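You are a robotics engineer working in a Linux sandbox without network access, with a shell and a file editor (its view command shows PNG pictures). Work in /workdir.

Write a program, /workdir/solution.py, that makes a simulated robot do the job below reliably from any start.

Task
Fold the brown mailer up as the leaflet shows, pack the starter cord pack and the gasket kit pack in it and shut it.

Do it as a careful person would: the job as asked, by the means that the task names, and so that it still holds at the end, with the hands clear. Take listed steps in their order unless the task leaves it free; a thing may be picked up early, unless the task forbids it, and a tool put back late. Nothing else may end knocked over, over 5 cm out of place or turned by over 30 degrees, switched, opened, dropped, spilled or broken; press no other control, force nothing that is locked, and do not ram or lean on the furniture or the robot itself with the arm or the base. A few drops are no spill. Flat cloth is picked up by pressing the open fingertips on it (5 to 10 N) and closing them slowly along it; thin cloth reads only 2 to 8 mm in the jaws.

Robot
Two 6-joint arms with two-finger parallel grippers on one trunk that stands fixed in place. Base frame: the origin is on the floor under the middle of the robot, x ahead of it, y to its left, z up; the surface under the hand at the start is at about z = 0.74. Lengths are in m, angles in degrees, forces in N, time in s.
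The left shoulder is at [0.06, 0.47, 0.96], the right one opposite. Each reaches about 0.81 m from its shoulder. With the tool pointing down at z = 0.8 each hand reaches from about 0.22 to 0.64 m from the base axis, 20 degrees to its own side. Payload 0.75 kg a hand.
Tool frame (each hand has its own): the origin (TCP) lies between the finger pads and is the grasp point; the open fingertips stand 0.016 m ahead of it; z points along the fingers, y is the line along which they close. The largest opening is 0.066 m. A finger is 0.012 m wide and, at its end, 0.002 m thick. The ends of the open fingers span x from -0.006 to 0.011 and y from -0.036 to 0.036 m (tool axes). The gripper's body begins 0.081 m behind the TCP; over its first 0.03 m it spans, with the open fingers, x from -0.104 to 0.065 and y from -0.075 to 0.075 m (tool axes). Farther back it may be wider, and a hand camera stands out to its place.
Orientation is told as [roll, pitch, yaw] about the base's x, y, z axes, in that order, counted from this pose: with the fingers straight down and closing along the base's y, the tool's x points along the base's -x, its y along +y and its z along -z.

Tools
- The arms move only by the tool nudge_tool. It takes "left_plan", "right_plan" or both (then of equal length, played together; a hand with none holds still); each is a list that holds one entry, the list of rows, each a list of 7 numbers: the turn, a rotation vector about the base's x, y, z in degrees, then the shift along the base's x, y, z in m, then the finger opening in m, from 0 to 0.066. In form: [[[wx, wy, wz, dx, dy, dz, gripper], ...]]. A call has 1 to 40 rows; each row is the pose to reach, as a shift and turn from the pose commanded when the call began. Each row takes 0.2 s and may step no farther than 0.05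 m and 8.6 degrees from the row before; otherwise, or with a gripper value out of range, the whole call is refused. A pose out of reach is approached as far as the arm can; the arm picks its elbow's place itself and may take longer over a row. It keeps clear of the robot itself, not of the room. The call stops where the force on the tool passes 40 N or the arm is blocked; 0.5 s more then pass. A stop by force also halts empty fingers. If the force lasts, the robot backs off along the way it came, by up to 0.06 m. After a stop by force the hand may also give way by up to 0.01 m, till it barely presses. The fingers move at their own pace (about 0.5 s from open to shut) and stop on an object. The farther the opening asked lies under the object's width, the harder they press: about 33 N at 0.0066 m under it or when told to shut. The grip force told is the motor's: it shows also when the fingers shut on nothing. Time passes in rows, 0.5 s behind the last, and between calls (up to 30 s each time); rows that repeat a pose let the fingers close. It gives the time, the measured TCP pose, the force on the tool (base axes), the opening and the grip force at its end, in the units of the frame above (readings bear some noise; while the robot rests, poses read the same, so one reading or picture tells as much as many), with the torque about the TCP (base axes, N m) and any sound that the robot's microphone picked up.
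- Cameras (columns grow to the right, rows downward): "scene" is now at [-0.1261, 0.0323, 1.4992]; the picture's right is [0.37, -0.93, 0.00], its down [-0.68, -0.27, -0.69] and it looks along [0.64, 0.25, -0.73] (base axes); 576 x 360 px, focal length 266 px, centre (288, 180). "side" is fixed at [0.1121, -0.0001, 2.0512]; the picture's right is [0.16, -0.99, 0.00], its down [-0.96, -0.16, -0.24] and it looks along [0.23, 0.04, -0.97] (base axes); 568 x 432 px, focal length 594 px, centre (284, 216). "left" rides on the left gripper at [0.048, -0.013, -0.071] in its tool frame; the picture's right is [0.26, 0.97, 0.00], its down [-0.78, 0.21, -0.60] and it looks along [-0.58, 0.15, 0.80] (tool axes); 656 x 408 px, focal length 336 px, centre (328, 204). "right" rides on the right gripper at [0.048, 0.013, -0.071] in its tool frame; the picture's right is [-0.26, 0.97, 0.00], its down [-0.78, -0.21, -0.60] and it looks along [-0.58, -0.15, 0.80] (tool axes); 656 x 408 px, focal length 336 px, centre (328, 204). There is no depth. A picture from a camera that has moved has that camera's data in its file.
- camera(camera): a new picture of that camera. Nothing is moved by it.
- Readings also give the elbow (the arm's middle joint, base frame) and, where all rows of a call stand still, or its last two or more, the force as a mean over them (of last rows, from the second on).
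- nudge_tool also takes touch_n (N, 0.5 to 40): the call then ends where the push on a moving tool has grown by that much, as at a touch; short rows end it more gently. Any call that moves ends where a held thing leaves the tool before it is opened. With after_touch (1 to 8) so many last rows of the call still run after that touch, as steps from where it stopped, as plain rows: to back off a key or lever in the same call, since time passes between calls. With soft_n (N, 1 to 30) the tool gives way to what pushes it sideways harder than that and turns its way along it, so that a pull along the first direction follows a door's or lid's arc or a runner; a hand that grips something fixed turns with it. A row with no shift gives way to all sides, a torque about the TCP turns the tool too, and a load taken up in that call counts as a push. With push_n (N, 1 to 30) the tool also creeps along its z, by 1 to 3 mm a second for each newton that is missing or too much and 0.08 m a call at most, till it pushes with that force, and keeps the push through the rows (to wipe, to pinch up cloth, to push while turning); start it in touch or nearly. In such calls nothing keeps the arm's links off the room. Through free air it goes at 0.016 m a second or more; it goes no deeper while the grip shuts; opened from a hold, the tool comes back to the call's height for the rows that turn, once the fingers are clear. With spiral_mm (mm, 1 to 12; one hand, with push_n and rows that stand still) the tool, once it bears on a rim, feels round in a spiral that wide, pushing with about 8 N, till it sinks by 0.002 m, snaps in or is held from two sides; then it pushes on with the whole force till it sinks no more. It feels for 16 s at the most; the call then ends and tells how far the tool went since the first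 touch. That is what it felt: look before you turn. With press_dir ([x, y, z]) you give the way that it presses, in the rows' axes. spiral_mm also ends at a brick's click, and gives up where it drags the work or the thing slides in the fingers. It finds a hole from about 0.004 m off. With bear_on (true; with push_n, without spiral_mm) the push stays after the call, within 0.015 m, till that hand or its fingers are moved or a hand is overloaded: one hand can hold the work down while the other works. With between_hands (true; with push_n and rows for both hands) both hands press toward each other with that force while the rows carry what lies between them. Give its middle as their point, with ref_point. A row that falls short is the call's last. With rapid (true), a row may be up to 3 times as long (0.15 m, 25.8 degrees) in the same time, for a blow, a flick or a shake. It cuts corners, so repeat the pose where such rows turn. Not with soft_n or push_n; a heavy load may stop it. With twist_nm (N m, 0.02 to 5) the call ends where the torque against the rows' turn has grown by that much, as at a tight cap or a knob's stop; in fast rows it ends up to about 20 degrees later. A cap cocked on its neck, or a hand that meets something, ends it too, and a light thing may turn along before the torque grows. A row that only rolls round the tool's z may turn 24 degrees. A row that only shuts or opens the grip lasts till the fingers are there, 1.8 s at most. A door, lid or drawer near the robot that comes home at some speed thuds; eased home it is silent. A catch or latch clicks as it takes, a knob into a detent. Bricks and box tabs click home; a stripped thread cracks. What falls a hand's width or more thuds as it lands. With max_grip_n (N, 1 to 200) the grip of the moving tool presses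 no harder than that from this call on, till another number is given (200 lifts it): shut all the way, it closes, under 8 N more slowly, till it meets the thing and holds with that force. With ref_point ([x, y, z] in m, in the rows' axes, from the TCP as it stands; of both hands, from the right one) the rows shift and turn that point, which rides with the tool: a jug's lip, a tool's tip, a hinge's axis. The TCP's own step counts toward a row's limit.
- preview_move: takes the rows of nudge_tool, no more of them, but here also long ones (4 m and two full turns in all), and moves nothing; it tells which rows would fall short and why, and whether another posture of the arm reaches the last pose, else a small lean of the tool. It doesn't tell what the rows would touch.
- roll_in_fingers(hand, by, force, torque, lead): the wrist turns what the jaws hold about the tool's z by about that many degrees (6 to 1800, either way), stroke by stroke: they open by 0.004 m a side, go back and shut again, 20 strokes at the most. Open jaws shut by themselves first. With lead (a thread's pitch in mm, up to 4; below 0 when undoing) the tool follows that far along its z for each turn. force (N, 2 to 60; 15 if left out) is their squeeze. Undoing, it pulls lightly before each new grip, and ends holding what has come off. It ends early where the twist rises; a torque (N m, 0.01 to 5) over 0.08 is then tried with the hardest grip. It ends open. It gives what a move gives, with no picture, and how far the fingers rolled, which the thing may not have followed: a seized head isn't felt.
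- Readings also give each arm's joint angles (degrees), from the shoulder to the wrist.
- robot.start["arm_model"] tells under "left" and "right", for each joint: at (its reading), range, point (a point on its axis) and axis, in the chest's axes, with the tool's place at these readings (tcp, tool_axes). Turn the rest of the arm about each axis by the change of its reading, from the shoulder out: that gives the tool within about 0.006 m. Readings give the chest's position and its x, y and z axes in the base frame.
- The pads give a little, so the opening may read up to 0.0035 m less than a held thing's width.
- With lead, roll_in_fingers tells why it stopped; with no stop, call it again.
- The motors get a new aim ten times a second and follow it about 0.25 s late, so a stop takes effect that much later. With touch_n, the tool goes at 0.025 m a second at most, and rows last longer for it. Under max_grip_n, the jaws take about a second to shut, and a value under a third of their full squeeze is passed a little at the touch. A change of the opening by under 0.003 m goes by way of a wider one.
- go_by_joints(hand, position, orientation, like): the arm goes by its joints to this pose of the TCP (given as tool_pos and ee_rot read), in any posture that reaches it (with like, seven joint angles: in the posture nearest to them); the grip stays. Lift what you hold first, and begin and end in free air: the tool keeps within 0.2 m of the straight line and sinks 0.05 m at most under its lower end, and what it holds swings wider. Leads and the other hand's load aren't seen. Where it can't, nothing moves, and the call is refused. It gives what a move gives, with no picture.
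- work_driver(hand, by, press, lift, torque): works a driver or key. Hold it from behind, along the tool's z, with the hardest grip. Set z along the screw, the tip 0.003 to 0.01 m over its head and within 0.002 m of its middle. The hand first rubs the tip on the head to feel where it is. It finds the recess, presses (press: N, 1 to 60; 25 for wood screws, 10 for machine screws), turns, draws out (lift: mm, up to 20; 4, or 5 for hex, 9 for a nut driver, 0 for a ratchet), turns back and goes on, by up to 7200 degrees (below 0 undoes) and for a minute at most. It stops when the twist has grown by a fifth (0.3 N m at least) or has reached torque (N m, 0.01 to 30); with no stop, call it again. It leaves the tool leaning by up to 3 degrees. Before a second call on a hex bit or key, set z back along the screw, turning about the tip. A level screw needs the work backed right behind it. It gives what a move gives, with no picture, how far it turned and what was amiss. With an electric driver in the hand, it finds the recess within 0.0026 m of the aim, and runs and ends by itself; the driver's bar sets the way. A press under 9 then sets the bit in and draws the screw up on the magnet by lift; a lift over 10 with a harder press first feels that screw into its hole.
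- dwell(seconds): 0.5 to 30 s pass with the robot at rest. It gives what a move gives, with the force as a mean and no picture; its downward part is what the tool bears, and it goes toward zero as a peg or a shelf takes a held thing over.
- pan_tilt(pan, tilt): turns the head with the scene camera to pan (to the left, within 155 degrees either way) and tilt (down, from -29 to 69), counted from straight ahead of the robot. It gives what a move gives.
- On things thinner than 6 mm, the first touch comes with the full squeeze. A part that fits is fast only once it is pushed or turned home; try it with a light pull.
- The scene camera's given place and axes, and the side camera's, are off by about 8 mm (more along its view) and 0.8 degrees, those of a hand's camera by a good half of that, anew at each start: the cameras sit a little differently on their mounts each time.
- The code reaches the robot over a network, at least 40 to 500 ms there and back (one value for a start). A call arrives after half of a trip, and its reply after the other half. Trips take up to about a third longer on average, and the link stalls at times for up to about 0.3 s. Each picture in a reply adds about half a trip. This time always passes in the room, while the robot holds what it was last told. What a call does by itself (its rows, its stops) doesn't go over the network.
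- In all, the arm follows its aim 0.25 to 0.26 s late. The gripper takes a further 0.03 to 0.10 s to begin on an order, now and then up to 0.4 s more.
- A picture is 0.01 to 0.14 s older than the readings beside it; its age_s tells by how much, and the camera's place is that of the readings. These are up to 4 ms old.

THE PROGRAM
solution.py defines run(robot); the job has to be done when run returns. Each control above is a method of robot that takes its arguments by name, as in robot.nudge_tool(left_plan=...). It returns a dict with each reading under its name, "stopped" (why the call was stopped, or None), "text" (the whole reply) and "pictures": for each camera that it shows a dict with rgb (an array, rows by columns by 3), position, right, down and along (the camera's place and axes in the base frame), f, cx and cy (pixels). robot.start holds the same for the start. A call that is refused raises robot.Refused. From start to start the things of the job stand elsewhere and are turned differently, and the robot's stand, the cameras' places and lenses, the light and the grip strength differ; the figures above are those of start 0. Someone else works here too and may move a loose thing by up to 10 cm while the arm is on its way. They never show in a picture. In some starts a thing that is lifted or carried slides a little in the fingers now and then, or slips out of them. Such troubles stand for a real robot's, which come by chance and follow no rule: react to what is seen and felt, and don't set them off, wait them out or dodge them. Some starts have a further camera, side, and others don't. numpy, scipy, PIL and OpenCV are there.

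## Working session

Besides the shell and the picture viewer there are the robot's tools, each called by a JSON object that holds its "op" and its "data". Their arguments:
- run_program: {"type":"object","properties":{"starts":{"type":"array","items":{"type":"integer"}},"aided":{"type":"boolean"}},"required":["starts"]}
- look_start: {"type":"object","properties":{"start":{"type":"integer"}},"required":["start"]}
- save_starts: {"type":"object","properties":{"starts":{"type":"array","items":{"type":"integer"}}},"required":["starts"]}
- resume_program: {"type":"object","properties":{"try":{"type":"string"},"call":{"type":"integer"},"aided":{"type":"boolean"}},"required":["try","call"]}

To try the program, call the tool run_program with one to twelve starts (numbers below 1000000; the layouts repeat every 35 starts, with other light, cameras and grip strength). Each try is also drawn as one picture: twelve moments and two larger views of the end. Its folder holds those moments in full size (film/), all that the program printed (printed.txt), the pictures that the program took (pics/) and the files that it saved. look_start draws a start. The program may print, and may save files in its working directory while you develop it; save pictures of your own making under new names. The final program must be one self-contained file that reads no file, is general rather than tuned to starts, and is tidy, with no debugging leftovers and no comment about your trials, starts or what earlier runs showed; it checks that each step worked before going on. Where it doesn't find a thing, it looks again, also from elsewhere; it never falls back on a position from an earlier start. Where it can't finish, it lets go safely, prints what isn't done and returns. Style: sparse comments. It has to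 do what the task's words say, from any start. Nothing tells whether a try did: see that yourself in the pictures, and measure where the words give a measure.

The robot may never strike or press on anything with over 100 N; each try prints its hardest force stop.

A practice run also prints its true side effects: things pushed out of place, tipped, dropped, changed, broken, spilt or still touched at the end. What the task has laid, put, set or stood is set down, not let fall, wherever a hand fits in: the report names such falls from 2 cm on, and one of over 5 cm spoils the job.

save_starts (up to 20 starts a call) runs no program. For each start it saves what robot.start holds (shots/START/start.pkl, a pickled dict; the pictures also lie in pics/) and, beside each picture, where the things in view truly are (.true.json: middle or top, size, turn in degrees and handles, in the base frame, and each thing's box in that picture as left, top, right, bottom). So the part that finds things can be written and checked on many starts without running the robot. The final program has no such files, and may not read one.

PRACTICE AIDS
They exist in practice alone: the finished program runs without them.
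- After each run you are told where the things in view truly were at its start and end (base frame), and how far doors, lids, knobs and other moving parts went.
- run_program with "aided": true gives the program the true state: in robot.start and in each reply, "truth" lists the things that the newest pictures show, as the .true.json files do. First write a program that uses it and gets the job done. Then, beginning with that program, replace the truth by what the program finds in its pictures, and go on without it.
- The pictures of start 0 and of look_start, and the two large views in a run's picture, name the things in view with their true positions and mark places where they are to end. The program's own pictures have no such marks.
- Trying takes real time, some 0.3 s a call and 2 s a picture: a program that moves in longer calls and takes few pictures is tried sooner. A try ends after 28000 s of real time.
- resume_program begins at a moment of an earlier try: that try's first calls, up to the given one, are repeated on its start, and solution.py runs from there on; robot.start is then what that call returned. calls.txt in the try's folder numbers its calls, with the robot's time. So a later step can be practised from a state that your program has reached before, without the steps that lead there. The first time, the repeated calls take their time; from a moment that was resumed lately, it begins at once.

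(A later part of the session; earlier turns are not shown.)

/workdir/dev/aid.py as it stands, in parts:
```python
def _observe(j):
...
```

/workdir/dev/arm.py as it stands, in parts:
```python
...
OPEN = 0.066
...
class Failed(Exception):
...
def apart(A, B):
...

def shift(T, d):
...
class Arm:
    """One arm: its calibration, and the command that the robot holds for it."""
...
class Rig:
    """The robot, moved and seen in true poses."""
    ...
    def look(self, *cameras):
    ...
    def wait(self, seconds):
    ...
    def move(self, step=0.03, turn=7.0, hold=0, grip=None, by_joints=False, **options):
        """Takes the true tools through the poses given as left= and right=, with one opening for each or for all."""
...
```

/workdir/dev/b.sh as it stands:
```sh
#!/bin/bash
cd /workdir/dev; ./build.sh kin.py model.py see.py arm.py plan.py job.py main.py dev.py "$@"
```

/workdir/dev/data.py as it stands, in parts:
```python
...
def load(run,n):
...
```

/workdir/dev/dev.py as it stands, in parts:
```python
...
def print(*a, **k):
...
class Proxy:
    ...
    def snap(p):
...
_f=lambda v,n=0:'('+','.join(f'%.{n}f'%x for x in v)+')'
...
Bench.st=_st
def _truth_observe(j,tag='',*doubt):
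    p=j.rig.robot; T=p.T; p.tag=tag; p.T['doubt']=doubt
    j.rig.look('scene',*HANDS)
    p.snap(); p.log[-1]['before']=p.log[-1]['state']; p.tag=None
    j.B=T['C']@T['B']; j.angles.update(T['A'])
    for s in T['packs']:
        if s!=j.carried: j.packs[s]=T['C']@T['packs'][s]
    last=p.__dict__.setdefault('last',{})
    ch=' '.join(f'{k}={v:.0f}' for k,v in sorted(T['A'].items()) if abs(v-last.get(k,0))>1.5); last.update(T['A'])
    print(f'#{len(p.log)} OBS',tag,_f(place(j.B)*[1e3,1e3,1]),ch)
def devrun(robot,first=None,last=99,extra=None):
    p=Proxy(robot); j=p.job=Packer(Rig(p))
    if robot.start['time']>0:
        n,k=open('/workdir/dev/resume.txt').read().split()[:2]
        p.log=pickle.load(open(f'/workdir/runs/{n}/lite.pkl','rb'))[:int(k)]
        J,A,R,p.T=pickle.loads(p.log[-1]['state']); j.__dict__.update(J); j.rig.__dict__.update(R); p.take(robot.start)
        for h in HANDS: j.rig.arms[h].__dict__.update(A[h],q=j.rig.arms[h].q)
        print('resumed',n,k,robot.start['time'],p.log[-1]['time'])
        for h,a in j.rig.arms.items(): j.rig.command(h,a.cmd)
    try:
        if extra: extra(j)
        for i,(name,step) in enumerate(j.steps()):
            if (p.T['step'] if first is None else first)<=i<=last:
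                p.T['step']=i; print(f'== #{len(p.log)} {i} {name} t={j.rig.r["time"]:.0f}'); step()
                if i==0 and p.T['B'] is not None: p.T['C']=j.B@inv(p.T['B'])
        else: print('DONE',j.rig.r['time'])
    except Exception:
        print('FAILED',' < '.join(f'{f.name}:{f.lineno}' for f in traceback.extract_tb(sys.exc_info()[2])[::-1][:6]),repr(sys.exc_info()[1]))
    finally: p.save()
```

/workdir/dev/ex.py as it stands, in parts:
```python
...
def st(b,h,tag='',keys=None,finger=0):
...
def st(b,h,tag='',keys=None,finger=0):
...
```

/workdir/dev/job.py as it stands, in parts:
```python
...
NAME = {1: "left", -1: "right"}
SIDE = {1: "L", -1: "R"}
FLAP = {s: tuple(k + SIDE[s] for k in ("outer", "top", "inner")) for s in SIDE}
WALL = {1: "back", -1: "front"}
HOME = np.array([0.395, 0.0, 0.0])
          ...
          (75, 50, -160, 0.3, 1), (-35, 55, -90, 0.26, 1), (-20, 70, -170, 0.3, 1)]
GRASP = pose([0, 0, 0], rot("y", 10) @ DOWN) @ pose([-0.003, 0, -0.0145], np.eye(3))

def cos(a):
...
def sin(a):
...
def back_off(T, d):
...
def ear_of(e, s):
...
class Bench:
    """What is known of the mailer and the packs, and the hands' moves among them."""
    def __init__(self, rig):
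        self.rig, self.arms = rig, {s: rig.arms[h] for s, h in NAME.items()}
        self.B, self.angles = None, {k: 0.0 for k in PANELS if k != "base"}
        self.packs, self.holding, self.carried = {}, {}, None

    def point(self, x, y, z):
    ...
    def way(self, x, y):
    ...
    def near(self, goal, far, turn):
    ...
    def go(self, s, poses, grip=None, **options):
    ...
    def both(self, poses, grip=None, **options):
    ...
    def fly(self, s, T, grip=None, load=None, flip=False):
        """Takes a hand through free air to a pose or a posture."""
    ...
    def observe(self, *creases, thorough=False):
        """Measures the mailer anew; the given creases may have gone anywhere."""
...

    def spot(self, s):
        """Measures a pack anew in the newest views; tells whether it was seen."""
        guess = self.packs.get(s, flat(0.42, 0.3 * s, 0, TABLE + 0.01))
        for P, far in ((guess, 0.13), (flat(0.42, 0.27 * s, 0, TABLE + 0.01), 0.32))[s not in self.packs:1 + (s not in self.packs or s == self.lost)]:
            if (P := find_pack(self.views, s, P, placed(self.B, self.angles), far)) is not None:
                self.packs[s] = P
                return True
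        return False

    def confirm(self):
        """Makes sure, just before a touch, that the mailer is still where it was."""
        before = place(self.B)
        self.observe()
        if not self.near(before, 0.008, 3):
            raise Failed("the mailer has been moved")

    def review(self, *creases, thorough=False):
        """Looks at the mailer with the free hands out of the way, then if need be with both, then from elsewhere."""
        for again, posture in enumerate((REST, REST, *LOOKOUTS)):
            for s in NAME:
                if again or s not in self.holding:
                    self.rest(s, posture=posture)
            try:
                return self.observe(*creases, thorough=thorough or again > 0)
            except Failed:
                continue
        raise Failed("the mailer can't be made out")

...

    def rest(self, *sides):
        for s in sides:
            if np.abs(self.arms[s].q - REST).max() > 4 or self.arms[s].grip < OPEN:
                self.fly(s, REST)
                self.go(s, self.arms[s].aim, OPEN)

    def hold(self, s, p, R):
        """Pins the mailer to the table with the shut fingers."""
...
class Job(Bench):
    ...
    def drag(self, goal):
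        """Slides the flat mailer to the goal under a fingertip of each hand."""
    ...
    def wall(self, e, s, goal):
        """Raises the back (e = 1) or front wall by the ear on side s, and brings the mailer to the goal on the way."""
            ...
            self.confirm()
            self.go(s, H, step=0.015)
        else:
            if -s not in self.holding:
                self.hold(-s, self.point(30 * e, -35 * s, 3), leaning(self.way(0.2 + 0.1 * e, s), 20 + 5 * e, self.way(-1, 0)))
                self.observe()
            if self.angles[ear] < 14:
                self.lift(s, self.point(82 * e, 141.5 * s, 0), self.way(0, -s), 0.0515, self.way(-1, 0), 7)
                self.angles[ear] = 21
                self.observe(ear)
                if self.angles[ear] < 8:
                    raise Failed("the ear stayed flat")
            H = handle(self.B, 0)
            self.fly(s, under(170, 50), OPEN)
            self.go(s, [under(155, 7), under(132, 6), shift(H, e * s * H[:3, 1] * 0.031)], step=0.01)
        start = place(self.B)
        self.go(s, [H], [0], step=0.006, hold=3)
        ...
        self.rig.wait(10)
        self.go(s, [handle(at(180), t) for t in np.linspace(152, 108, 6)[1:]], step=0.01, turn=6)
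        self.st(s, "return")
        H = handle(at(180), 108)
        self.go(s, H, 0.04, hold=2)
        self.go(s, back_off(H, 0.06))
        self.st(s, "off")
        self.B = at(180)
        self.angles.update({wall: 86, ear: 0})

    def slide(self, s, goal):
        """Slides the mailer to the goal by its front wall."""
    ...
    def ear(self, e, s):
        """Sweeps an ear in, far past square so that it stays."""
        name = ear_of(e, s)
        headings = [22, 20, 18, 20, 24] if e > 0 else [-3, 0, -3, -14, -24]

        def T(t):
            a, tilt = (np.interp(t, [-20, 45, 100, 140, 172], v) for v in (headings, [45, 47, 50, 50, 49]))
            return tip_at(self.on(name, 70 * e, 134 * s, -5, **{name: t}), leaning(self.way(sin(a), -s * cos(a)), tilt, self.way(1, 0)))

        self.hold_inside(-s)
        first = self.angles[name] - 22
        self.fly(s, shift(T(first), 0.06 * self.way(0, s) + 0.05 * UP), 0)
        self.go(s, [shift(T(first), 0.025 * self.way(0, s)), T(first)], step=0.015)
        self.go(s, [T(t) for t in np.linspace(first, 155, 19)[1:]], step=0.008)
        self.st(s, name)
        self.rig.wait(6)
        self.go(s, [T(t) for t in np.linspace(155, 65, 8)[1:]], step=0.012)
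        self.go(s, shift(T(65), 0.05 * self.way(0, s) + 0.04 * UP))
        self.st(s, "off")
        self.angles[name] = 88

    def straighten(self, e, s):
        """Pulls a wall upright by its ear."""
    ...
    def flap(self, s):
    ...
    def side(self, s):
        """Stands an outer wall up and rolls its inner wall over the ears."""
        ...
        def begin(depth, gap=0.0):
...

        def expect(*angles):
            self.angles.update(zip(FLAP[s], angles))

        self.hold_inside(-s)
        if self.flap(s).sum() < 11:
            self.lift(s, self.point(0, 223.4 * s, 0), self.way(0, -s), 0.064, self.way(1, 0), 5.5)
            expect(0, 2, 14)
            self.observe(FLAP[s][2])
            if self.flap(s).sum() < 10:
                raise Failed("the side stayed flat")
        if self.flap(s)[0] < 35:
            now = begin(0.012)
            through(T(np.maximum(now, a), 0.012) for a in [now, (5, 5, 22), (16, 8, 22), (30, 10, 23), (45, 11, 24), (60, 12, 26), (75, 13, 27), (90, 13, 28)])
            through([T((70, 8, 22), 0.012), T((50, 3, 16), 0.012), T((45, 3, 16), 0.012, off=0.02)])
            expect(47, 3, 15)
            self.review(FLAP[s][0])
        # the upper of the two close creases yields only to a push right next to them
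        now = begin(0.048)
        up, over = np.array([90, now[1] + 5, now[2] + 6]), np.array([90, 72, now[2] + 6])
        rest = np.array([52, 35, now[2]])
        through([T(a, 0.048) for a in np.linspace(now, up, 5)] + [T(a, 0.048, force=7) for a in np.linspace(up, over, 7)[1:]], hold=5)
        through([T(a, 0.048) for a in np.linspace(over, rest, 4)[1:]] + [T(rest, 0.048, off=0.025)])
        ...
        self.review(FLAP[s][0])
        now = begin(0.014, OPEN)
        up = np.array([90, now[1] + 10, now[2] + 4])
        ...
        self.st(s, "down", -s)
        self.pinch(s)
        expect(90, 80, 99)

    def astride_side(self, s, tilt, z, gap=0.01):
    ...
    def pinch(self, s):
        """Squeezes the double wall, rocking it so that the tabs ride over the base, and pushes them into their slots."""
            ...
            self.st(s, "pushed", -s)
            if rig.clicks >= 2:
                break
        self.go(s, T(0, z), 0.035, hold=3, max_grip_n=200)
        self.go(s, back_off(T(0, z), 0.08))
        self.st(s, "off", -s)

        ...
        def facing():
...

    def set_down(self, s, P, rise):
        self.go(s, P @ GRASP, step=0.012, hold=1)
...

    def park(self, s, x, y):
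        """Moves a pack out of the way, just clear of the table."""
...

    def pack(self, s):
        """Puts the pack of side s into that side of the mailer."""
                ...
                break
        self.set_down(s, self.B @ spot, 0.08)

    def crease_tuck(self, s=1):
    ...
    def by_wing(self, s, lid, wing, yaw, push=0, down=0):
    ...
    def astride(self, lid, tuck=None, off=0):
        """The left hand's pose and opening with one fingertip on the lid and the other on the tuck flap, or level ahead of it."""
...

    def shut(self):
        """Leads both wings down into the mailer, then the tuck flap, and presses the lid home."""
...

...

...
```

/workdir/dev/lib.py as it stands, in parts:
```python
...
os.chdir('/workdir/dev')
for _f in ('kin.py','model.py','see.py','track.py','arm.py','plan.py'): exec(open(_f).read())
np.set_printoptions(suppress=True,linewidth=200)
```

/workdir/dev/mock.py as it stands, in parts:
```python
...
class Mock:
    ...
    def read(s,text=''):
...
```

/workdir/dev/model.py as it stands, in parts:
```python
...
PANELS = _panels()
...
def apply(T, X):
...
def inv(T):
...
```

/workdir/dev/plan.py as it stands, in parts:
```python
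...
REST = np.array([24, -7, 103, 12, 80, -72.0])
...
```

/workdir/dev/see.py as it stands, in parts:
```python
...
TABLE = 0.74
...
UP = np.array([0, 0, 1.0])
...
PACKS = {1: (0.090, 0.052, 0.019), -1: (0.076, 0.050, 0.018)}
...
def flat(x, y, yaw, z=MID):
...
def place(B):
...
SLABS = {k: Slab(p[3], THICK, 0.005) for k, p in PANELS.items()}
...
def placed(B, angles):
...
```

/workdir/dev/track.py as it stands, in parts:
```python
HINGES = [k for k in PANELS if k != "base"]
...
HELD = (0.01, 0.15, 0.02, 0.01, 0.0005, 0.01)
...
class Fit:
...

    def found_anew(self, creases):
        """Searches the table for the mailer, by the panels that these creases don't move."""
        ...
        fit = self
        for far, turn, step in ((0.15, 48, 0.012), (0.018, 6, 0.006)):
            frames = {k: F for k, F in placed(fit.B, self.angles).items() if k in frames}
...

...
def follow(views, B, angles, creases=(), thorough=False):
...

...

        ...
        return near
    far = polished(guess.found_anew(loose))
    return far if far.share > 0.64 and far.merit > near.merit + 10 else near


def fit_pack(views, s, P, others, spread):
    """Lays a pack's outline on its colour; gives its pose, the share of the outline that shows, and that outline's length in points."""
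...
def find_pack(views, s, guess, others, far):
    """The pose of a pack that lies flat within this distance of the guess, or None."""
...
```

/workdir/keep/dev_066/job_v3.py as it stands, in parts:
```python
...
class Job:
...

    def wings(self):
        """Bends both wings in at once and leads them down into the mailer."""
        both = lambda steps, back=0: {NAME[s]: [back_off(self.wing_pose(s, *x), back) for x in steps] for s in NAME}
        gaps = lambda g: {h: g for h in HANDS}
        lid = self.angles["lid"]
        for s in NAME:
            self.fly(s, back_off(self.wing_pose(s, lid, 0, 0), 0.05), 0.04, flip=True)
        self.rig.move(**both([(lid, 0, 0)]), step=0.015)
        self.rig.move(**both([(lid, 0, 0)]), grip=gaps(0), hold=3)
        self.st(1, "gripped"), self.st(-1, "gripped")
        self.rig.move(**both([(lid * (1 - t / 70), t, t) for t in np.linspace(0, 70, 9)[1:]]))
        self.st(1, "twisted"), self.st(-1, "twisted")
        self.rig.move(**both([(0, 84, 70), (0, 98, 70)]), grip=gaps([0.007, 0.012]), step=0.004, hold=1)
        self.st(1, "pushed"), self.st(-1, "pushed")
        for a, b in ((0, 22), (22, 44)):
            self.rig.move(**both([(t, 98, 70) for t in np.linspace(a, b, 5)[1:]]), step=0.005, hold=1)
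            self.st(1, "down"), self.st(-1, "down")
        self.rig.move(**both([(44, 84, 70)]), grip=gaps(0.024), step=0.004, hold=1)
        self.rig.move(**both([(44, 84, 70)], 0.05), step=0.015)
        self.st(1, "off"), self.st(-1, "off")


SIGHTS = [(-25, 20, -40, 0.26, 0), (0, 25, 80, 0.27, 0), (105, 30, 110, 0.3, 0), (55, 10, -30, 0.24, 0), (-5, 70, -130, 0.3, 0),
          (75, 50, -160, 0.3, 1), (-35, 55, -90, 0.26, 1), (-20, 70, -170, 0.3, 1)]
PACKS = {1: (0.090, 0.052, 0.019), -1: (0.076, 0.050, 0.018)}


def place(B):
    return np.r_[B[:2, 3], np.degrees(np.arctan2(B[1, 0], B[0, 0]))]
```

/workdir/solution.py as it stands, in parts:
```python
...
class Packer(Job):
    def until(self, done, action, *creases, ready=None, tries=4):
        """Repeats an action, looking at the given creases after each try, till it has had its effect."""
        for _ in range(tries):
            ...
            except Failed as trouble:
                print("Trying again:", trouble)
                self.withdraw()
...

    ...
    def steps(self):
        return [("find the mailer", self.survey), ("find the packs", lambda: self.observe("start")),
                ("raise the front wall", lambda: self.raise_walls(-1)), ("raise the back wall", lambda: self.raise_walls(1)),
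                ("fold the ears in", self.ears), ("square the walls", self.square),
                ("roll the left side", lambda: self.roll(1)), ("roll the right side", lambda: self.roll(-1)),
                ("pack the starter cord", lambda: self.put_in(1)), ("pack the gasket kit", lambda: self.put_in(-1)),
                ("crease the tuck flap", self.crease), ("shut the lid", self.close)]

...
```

```bash
cd /workdir/dev; cat > t70.py <<'EOF'
from obs import *
L=pickle.load(open('/workdir/runs/066_start31/lite.pkl','rb'))
for i in (150,151,152,169,170,187,188):
    e=L[i]; print(i+1,e['time'],(e['stopped'] or '')[:30],e['right_joint angles'],e['right_tool_pos'],e['right_ft_force'],e['right_ft_torque'])
print(L[151]['text'][:900])
J,A,R,T=pickle.loads(L[150]['state']); a=Arm('right'); a.__dict__.update(A['right']); print(np.degrees(0),a.errors.round(3))
EOF
python3 t70.py; grep -n "blocked" ../runs/06[2-6]*/out.txt | cut -c1-120; cat t57.py fake.py
```

```text
151 286.0  [41.1, 31.6, 0.0, 133.3, 135.9, 41.3, -111.2] [0.3138, -0.1271, 0.7746] [-2.8, -1.9, 5.3] [-0.06, 0.08, -0.04]
152 291.4 stopped in row 23 (right hand) [30.7, 44.0, 0.0, 94.1, 57.6, 66.6, 33.2] [0.3519, -0.117, 0.7859] [1.0, 1.4, -1.3] [0.58, -0.37, 0.11]
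153 292.4  [30.7, 44.0, 0.0, 94.1, 57.6, 66.5, 32.6] [0.3519, -0.117, 0.7858] [4.6, 2.4, -3.3] [0.62, -0.36, 0.15]
170 318.9 stopped in row 20 (right hand) [31.0, 46.6, 0.0, 88.6, 55.6, 69.4, 35.6] [0.3622, -0.109, 0.7858] [4.4, 0.8, -2.3] [0.56, -0.31, 0.13]
171 319.9  [31.0, 46.6, 0.0, 88.6, 55.6, 69.4, 35.5] [0.3621, -0.109, 0.7858] [5.8, 1.3, -2.4] [0.53, -0.34, 0.2]
188 349.2  [32.4, 61.7, 0.0, 56.9, 42.4, 94.1, 130.8] [0.3869, -0.103, 0.7841] [-14.5, -9.3, 7.0] [0.53, -0.37, -0.07]
189 359.9  [32.7, 62.2, 0.0, 56.3, 42.2, 94.3, 131.5] [0.3861, -0.1013, 0.7823] [-6.9, -4.0, 6.1] [0.32, -0.25, 0.05]
time: 291.4
left_tool_pos: [0.3512, 0.2957, 1.0374]
left_ee_rot: [-0.5, -12.4, -94.1]
left_ft_force: [4.7, -1.4, 3.2]
left_ft_torque: [0.05, 0.27, -0.04]
left_finger_gap: 0.0663
left_grasp_force: 0.1
left_joint angles: [24.0, -6.4, 0.0, 102.6, 12.0, 80.2, -71.9]
left_elbow: [0.0824, 0.4607, 1.2677]
right_tool_pos: [0.3519, -0.117, 0.7859]
right_ee_rot: [15.6, 49.5, -31.7]
right_ft_force: [1.0, 1.4, -1.3]
right_ft_torque: [0.58, -0.37, 0.11]
right_finger_gap: 0.0155
right_grasp_force: 30.8
right_joint angles: [30.7, 44.0, 0.0, 94.1, 57.6, 66.6, 33.2]
right_elbow: [0.2765, -0.3415, 1.1333]
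right joints allow a turn about the tool's z of: [140.0, -210.0]
chest position: [-0.0001, -0.0003, 0.9599]
chest axes: [[1.0, 0.0, 0.0004], [0.0, 1.0, 0.0003], [-0.0004, -0.0003, 1.0]]
head pan, tilt: [-0.1, 33.9]
stops so far: 1
stopped in row 23 (right hand): the arm was blocked; the commanded pose is
0.0 [ 0.071 -0.034 -0.599  0.873 -0.614 -2.236  0.004  0.006  0.    -0.    -0.    -0.003]
../runs/065_start12/out.txt:109:#415 STOP stopped (left hand): the arm was blocked (hand on the other arm); the commande
../runs/066_start31/out.txt:22:#152 STOP stopped in row 23 (right hand): the arm was blocked; the commanded pose is now 
../runs/066_start31/out.txt:27:#170 STOP stopped in row 20 (right hand): the arm was blocked; the commanded pose is now 
from fake import *
from t39 import truth
for m in (1,-1):
  for d in ((0,0,0),(-.012,0,0),(0,.012*m,5*m)):
    j=fk_job(*(np.array([.335,.02*m,35*m])+d)); print('front',m,d); j.wall(-1,-m,np.array([.34,.02*m,35*m]))
j=fk_job(.395,0,0,front=86,back=86,fearL=90,fearR=90,bearL=90,bearR=90); print('side'); j.side(1); j.side(-1)
j.angles.update(outerR=52,topR=34,innerR=72); print('again'); j.side(-1)
for n in range(35):
    t=truth(n)['brown mailer']; y=t['yaw']+90; m=1 if y>0 else -1
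    j=fk_job(*t['centre'][:2],y)
    try: j.drag(np.array([.335,.02*m,35*m])); j.rig.report(f'drag {n}')
    except Failed as e: print(n,e)
from lib import *
exec(open('job.py').read())
class Fake:
    def __init__(s):
        s.arms={h:Arm(h) for h in HANDS}; s.r={}; s.job=None; s.low=[]; s.clicks=2
        for h in HANDS: s.jump(h,REST)
        s.reset()
    def reset(s): s.lo={}; s.hi={}; s.bad=0; s.cl={}
    def jump(s,h,q):
        a=s.arms[h]; a.aim=a.cmd=a.true(q); a.q=q; a.flip=q[4]<0
    def look(s,*a): pass
    def wait(s,*a): pass
    def move(s,step=0.03,turn=7,hold=0,grip=None,by_joints=False,**o):
        s.clicks=2
        ways={h:o[h] for h in HANDS if h in o}; ways={h:[w] if isinstance(w,np.ndarray) else list(w) for h,w in ways.items()}
        for k in range(len(next(iter(ways.values())))):
            A={h:s.arms[h].aim for h in ways}
            n=max(1,int(max(max(apart(A[h],w[k])[0]/0.02,apart(A[h],w[k])[1]/15) for h,w in ways.items())))
            for t in (np.arange(n)+1)/n:
                for h,w in ways.items():
                    a=s.arms[h]; qa,qb=a.joints_for(A[h]),a.joints_for(w[k])
                    T=a.true(qa+(qb-qa)*t) if by_joints and qa is not None and qb is not None else between(A[h],w[k],t)
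                    g=(grip or {}).get(h,a.grip); a.grip=g if np.isscalar(g) else g[k]; a.gap=max(a.grip,.002)
                    a.aim=T; q=a.joints_for(T)
                    if q is None: s.bad+=1; continue
                    a.q=q; s.lo[h]=np.minimum(s.lo.get(h,q),q); s.hi[h]=np.maximum(s.hi.get(h,q),q)
                    C,r=spheres(a,q,a.grip); C=C[0]; m=C[:,2]-r<TABLE+.024; s.low+=list(np.c_[C[m],r[m]])
                    o2=s.arms['left' if h=='right' else 'right']; C2,r2=spheres(o2,o2.q,o2.grip)
                    for kk,v in (('plate',(np.hypot(np.maximum(C[:,0]-PLATE[0],0),np.maximum(C[:,2]-PLATE[1],0))-r).min()),('other',(np.linalg.norm(C[:,None]-C2,axis=2)-r[:,None]-r2).min()),('leaf',(.63+.15*(C[:,2]-TABLE)-C[:,0]-r).min())):
                        s.cl[kk]=min(v,s.cl.get(kk,1))
    def report(s,tag):
        odd=[f'{h[0]}q{i+1} {s.lo[h][i]:.0f}..{s.hi[h][i]:.0f}' for h in s.lo for i in range(6) if s.lo[h][i]<LIMITS[i,0]+5 or s.hi[h][i]>LIMITS[i,1]-5]
        odd+=[f'{h[0]}q5 {s.lo[h][4]:.0f}..{s.hi[h][4]:.0f}' for h in s.lo if min(abs(s.lo[h][4]),abs(s.hi[h][4]))<15]
        odd+=[f'{k} {v*1000:.0f}' for k,v in s.cl.items() if v<.012]
        if odd or s.bad: print('  ',tag,'UNREACH'*bool(s.bad),*odd)
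        s.reset()
Job.observe=lambda j,*a,**k:None
Job.st=lambda j,s,tag='',f=0:j.rig.report(tag)
def fk_job(x,y,yaw,**A):
    b=Fake(); j=Job(b); b.job=j; j.B=flat(x,y,yaw); j.angles.update(A); return j
```

```bash
cd /workdir/dev; python3 - <<'EOF'
s=open('job.py').read()
def rep(a,b,c=1):
    global s
    assert s.count(a)>=1,a
    s=s.replace(a,b) if c==0 else s.replace(a,b,c)
def cut(a,b,new):
    global s
    i=s.index(a); k=s.index(b,i) if b else len(s); s=s[:i]+new+s[k:]
rep('''GRASP = pose''','''LOOKOUTS = REST + np.array([[0] * 6, [-18, 0, 0, 0, 0, 0], [0, -14, 4, 0, 12, 0]])
GRASP = pose''')
rep('''        self.B, self.angles = None, {k: 0.0 for k in PANELS if k != "base"}
        self.packs, self.holding, self.carried = {}, {}, None
''','''        self.B, self.angles, self.views = None, dict.fromkeys(HINGES, 0.0), []
        self.packs, self.holding, self.carried, self.locked = {}, {}, None, set()
''')
cut('    def spot(','    def confirm(','''    def spot(self, s, anywhere=False):
        """Measures a pack anew in the newest views; tells whether it was seen."""
        guess, far = (flat(0.42, 0.25 * s, 0, TABLE + 0.01), 0.32) if anywhere else (self.packs[s], 0.13)
        P = find_pack(self.views, s, guess, placed(self.B, self.angles), far)
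        if P is not None:
            self.packs[s] = P
        return P is not None

    def search(self, s):
        for posture in LOOKOUTS:
            self.rest(1, -1, posture=posture)
            self.observe()
            if s in self.packs and self.spot(s) or self.spot(s, anywhere=True):
                return
        raise Failed("a pack is nowhere in sight")

''')
cut('        for again, posture in enumerate(','            try:','''        for again, posture in enumerate((REST, *LOOKOUTS)):
            self.rest(*(s for s in NAME if again or s not in self.holding), posture=posture)
''')
rep('''    def rest(self, *sides):
        for s in sides:
            if np.abs(self.arms[s].q - REST).max() > 4 or self.arms[s].grip < OPEN:
                self.fly(s, REST)''','''    def rest(self, *sides, posture=REST):
        for s in sides:
            if np.abs(self.arms[s].q - posture).max() > 4 or self.arms[s].grip < OPEN:
                self.fly(s, posture)''')
rep("self.angles[ear] = 21","self.angles[ear] = 23")
rep("self.angles.update({wall: 86, ear: 0})","self.angles.update({wall: 86, ear: 0, ear_of(e, -s): -9})")
rep("        self.angles[name] = 88\n","        self.angles.update({name: 89, WALL[e]: min(self.angles[WALL[e]], 79)})\n")
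rep("self.observe(FLAP[s][2])","self.observe(FLAP[s][0])")
rep("expect(47, 3, 15)","expect(42, 3, 16)")
cut("        # the upper of the two close","        now = begin(0.014, OPEN)",'''        if self.flap(s)[1] < 30:
            # the upper of the two close creases yields only to a push right next to them
            now = begin(0.048)
            up, over = np.array([90, now[1] + 5, now[2] + 6]), np.array([90, 72, now[2] + 6])
            through([T(a, 0.048) for a in np.linspace(now, up, 5)] + [T(a, 0.048, force=7) for a in np.linspace(up, over, 7)[1:]], hold=5)
            back = np.array([52, 35, now[2]])
            through([T(a, 0.048) for a in np.linspace(over, back, 4)[1:]] + [T(back, 0.048, off=0.025)])
            expect(48, 21, now[2])
            self.review(FLAP[s][0])
''')
rep('''        self.pinch(s)
        expect(90, 80, 99)
''','''        self.pinch(s)
''')
rep('''            if rig.clicks >= 2:
                break
''','''            if rig.clicks >= 2:
                self.locked.add(s)
                self.angles.update({**dict(zip(FLAP[s], (90, 80, 99))), ear_of(1, s): 90, ear_of(-1, s): 90})
                break
''')
rep('''            self.observe()
            if apart(P, facing())''','''            self.observe()
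            if not self.spot(s):
                raise Failed("the pack isn't where it was")
            if apart(P, facing())''')
cut("    def set_down(","    def park(",'''    def set_down(self, s, P, rise, grasp=GRASP):
        self.go(s, P @ grasp, step=0.012, hold=1)
        self.st(s, "down")
        self.go(s, P @ grasp, PACKS[s][1] + 0.007, hold=2)
        self.packs[s], self.carried = P, None
        self.go(s, shift(P @ grasp, rise * UP), step=0.02)

    def put_back(self, s):
        arm, above = self.arms[s], shift(self.packs[s] @ GRASP, 0.09 * UP)
        if np.hypot(*(arm.at - above)[:2, 3]) > 0.02:
            self.go(s, shift(arm.aim, max(0, above[2, 3] - arm.aim[2, 3]) * UP))
            self.fly(s, above, load=0.055)
        self.set_down(s, self.packs[s], 0.06)

''')
rep('''        self.set_down(s, self.B @ spot, 0.08)
''','''        arm = self.arms[s]
        P, share, _ = fit_pack(self.views, s, arm.at @ inv(GRASP), placed(self.B, self.angles), HELD)
        slid, turned = apart(P, arm.at @ inv(GRASP))
        self.st(s, f"held {share:.2f} {slid:.4f} {turned:.1f}")
        if arm.gap < 0.04 or share < 0.6 or slid > 0.014 or turned > 12:
            raise Failed("the pack has slipped")
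        self.go(s, shift(self.B @ spot @ inv(P) @ arm.at, 0.075 * UP)) if False else None
        self.set_down(s, self.B @ spot, 0.08, inv(P) @ arm.at)
''')
rep("        self.go(s, shift(self.B @ spot @ inv(P) @ arm.at, 0.075 * UP)) if False else None\n        self.set_down(s, self.B @ spot, 0.08, inv(P) @ arm.at)\n","        grasp = inv(P) @ arm.at\n        self.go(s, shift(self.B @ spot @ grasp, 0.075 * UP))\n        self.set_down(s, self.B @ spot, 0.08, grasp)\n")
cut("    def shut(",None,'''    def wings(self):
        """Leads both wings down into the mailer; the right hand keeps its hold."""
        T, lid, first = self.by_wing, self.angles["lid"], {s: self.angles["wing" + SIDE[s]] for s in NAME}

        def folding(s, t):
            wing = first[s] + (82 - first[s]) * t
            return T(s, lid * (1 - t), wing, wing)

        for s in NAME:
            self.fly(s, back_off(folding(s, 0), 0.05), 0.04, flip=True)
        self.confirm()
        self.both(lambda s: folding(s, 0), step=0.015)
        self.both(lambda s: folding(s, 0), 0, hold=3)
        self.st(1, "gripped"), self.st(-1, "gripped")
        self.both(lambda s: [folding(s, t) for t in np.linspace(0, 1, 9)[1:]])
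        self.both(lambda s: [T(s, 0, 88, 82, 3), T(s, 0, 94, 82, 6)], step=0.003, hold=2, max_grip_n=10)
        self.st(1, "pushed"), self.st(-1, "pushed")
        self.both(lambda s: [T(s, t, 94, 82, 6, 2) for t in np.linspace(0, 44, 13)[1:]], step=0.005, hold=1)
        self.both(lambda s: T(s, 44, 87, 82.5 - 4.5 * s, 0, 2), step=0.004, hold=2)
        self.st(1, "eased"), self.st(-1, "eased")
        self.leave_wing(1, 78)
        self.B = self.B @ flat(0.004, 0, 0, 0)
        self.angles.update(back=89, lid=38, wingL=87, wingR=87)
        self.observe("lid")
        if not 28 < self.angles["lid"] < 50:
            raise Failed("the wings didn't go in")

    def leave_wing(self, s, yaw):
        T = self.by_wing(s, 44, 87, yaw)
        self.go(s, T, 0.026, hold=3, max_grip_n=200)
        self.go(s, shift(T, -0.05 * self.way(sin(yaw), -s * cos(yaw))), step=0.015)
        self.st(s, "left wing")

    def shut(self):
        """Leads the wings and then the tuck flap into the mailer, and presses the lid home."""

        def through(*steps):
            self.go(1, *zip(*[self.astride(*x) for x in steps]), step=0.005, turn=4, hold=1)
            self.st(1, f"astride{steps[-1]}")

        held = self.angles["lid"] < 30
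        if held:
            self.wings()
        lid, tuck = self.angles["lid"], self.angles["tuck"]
        if lid < 66:
            self.fly(1, self.astride(lid, tuck, 0.04)[0], OPEN)
            self.confirm()
            through((lid, tuck, 0.008), (lid, tuck + 4))
            if held:
                self.leave_wing(-1, 87)
                self.rest(-1)
            turning = [(min(lid + more, 52), max(tuck, t)) for more, t in ((4, 70), (8, 80), (10, 92), (12, 103))]
            through(*turning, (60, 103), (66, 103), (70, 101))
        else:
            self.fly(1, self.astride(lid, off=0.04)[0], OPEN)
            self.confirm()
        through((max(lid, 72),))
        through(*[(t,) for t in (80, 88, 94, 98) if t > lid])
        self.rig.wait(10)
        through((88,), (75,))
        self.go(1, shift(self.arms[1].aim, 0.05 * UP))
        self.B = self.B @ flat(-0.002, 0, 0, 0)
        self.angles.update(back=89.5, lid=92, tuck=86, wingL=89, wingR=89)
''')
open('job.py','w').write(s)

s=open('track.py').read()
rep("def found_anew(self, creases):","def found_anew(self, creases, far):")
rep("((0.15, 48, 0.012), (0.018, 6, 0.006))","((far, 48, 0.012), (0.018, 6, 0.006))")
rep("guess.found_anew(loose)","guess.found_anew(loose, 0.25 if thorough else 0.14)")
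open('track.py','w').write(s)
EOF
cat > main.py <<'EOF'


class Packer(Job):
    """The job's steps, each tried till the pictures show it done."""

    m = 1

    def until(self, done, action, *creases, ready=None, tries=4, needed=True):
        """Repeats an action, looking at the given creases after each try, till it has had its effect."""
        for _ in range(tries):
            if done():
                return
            if ready:
                ready()
            try:
                action()
                mishap = False
            except Failed as trouble:
                print("Trying again:", trouble)
                self.withdraw()
                mishap = True
            self.review(*creases, thorough=mishap)
            for s in self.packs if self.angles["lid"] < 20 else ():
                self.spot(s)
        if needed and not done():
            raise Failed("several tries had no effect")

    def withdraw(self):
        """Sets down what is carried, and takes the working hands off the mailer."""
        if self.carried and self.arms[self.carried].gap > 0.04:
            with suppress(Failed):
                self.put_back(self.carried)
        self.carried = None
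        for s, arm in self.arms.items():
            if s not in self.holding and np.abs(arm.q - REST).max() > 4:
                with suppress(Failed):
                    self.rig.move(**{arm.name: arm.aim}, grip={arm.name: min(OPEN, arm.gap + 0.025)}, hold=2, max_grip_n=200)
                    self.rig.move(**{arm.name: back_off(arm.aim, 0.05)})

    def find_packs(self):
        for s in NAME:
            self.search(s)

    def clear_table(self):
        reach = max(apply(F, SLABS[k].corners)[:, 1].max() for k, F in placed(self.B, self.angles).items())
        x, y, _ = place(self.packs[1])
        self.until(lambda: self.packs[1][1, 3] > 0.37, lambda: self.park(1, np.clip(x, 0.33, 0.48), max(0.4, reach + 0.075)))
        y = min(-0.295, self.packs[-1][1, 3])
        self.until(lambda: self.packs[-1][1, 3] < (-0.285 if self.packs[-1][0, 3] > 0.51 else -0.36), lambda: self.park(-1, 0.525, y))

    def raise_wall(self, e):
        if e < 0:
            self.m = 1 if place(self.B)[2] > 0 else -1
        m = self.m
        aslant = np.array([0.335, 0.02 * m, 35 * m])

        def ready():
            self.clear_table()
            if e < 0:
                self.until(lambda: self.near(aslant, 0.015, 6) or self.angles["front"] > 15, lambda: self.drag(aslant))
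            else:
                self.until(lambda: self.near(aslant, 0.035, 14) or self.angles["back"] > 15, lambda: self.slide(-m, aslant + [0.005, 0, 0]))

        goal = aslant + [0.005, 0, 0] if e < 0 else np.array([0.4, -0.01 * m, 9 * m])
        self.until(lambda: self.angles[WALL[e]] > 75, lambda: self.wall(e, e * m, goal), WALL[e], ear_of(e, e * m), ready=ready, tries=7)

    def centre(self):
        self.until(lambda: self.near(HOME, 0.018, 5), lambda: self.slide(-1 if self.B[1, 3] < -0.03 or self.B[1, 3] < 0.03 and self.m > 0 else 1, HOME))

    def make_room(self):
        self.clear_table()
        self.centre()

    def ears(self):
        for s in (-1, 1):
            for e in (1, -1):
                self.until(lambda: self.angles[ear_of(e, s)] > 78, lambda: self.ear(e, s), ear_of(e, s), WALL[e], ready=self.make_room)

    def square(self):
        for e in (-1, 1):
            self.until(lambda: self.angles[WALL[e]] > 84, lambda: self.straighten(e, 1), WALL[e], ready=self.make_room, tries=2, needed=False)

    def roll(self, s):
        self.until(lambda: s in self.locked and self.flap(s)[0] > 82 and self.flap(s).sum() > 250, lambda: self.side(s), FLAP[s][0], ready=self.make_room, tries=5)

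    def packed(self, s):
        """Whether the pack lies in the mailer, clear of where the wings and the tuck flap go."""
        x, y, _ = apply(inv(self.B) @ self.packs[s], SLABS[s].corners).T
        return -0.049 < x.min() and x.max() < 0.062 and np.abs(y).max() < 0.078

    def put_in(self, s):
        def ready():
            self.centre()
            self.search(s)

        self.until(lambda: self.packed(s) and self.spot(s), lambda: self.pack(s), ready=ready, tries=5)

    def crease(self):
        self.until(lambda: self.angles["tuck"] > 45, self.crease_tuck, "tuck", ready=self.centre)

    def close(self):
        self.until(lambda: self.angles["lid"] > 87, self.shut, "lid", ready=lambda: self.angles["lid"] > 20 or self.centre())

    def steps(self):
        return [("find the mailer", self.survey), ("find the packs", self.find_packs),
                ("raise the front wall", lambda: self.raise_wall(-1)), ("raise the back wall", lambda: self.raise_wall(1)),
                ("fold the ears in", self.ears), ("square the walls", self.square),
                ("roll the left side", lambda: self.roll(1)), ("roll the right side", lambda: self.roll(-1)),
                ("pack the starter cord", lambda: self.put_in(1)), ("pack the gasket kit", lambda: self.put_in(-1)),
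                ("crease the tuck flap", self.crease), ("shut the lid", self.close)]


def run(robot):
    packer = Packer(Rig(robot))
    steps = packer.steps()
    try:
        while steps:
            steps[0][1]()
            steps.pop(0)
        print("The mailer is folded, packed and shut.")
    except (Failed, robot.Refused) as trouble:
        print(f"Stopped: {trouble}. Not done: {', '.join(name for name, _ in steps)}.")
        with suppress(Failed, robot.Refused):
            packer.withdraw()
            packer.rest(1, -1)
EOF
sed -i '1i from contextlib import suppress' job.py
python3 - <<'EOF'
s=open('/workdir/dev/dev.py').read()
a=s.index('def _truth_observe'); b=s.index('def devrun')
s=s[:a]+'''_follow,_observe,_spot=follow,Bench.observe,Bench.spot
def follow(*a,**k):
    globals()['_fit']=f=_follow(*a,**k); return f
def _obs(j,*doubt,**k):
    p=j.rig.robot; T=p.T; fr=sys._getframe(1); tag=p.tag=fr.f_code.co_name+':'+fr.f_back.f_code.co_name; T['doubt']=doubt; T['thorough']=k.get('thorough'); old=dict(j.angles); look=j.rig.look; n0=len(p.log)
    def looked(*c):
        V=look(*c); del j.rig.look; p.snap(); p.log[-1]['before']=p.log[-1]['state']; p.log[-1]['ncam']=len(c); p.tag=None; return V
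    j.rig.look=looked
    try: _observe(j,*doubt,**k)
    finally:
        f=_fit; err=''
        if T['B'] is not None:
            e=place(inv(T['C']@T['B'])@f.B)*[1e3,1e3,1]
            if np.hypot(*e[:2])>2.5 or abs(e[2])>1.3: err=' ERR'+_f(e,1)
            err+=''.join(f' ERR:{h}={v:.0f}' for h,v in T['A'].items() if h in f.angles and T['fresh'][h]>n0 and abs(v-f.angles[h])>(8 if h[:3] in('top','inn','fea','bea') else 4))
        print(f'#{len(p.log)} OBS',tag,_f(place(f.B)*[1e3,1e3,1]),f'{f.share:.2f}',' '.join(f'{h}={v:.0f}' for h,v in f.angles.items() if abs(v-old[h])>2.5 or h in doubt or h[:3] in('top','inn') and 'outer'+h[-1] in doubt),*f.suspects,err)
def _sp(j,s,**k):
    old=j.packs.get(s); ok=_spot(j,s,**k); T=j.rig.robot.T; P=j.packs.get(s)
    err=ok and s in T['packs'] and np.linalg.norm((T['C']@T['packs'][s]-P)[:2,3])>.009
    if err or not ok and sys._getframe(1).f_code.co_name!='until' or ok and(old is None or apart(old,P)[0]>.01): print('   pack',s,ok and _f(place(P)*[1e3,1e3,1]),'ERR'+_f(place(T['C']@T['packs'][s])*[1e3,1e3,1]) if err else '')
    return ok
Bench.observe,Bench.spot=_obs,_sp
'''+s[b:]
open('/workdir/dev/dev.py','w').write(s)
EOF
echo 'def run(robot): devrun(robot)' > e33.py; sed -i 's/see.py arm.py/see.py track.py arm.py/' b.sh; ./b.sh e33.py; OMP_NUM_THREADS=1 python3 mock.py 10; grep -vE "tip \(" /tmp/mock/out.txt | cut -c1-150 | head -90
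```

```text
== #0 0 find the mailer t=0
== #67 1 find the packs t=98
FAILED _obs:1627 < search:940 < find_packs:1486 < devrun:1652 NameError("name '_fit' is not defined")Traceback (most recent call last):
  File "/workdir/dev/mock.py", line 55, in <module>
    t0=time.time(); run(m); sys.stdout.write(f'mock {m.n} calls {m.t:.0f} s sim, {time.time()-t0:.0f} s real\n')
                    ~~~^^^
  File "<string>", line 1658, in run
  File "<string>", line 1657, in devrun
  File "<string>", line 1604, in save
  File "<string>", line 1592, in snap
AttributeError: Can't get local object '_obs.<locals>.looked'
```

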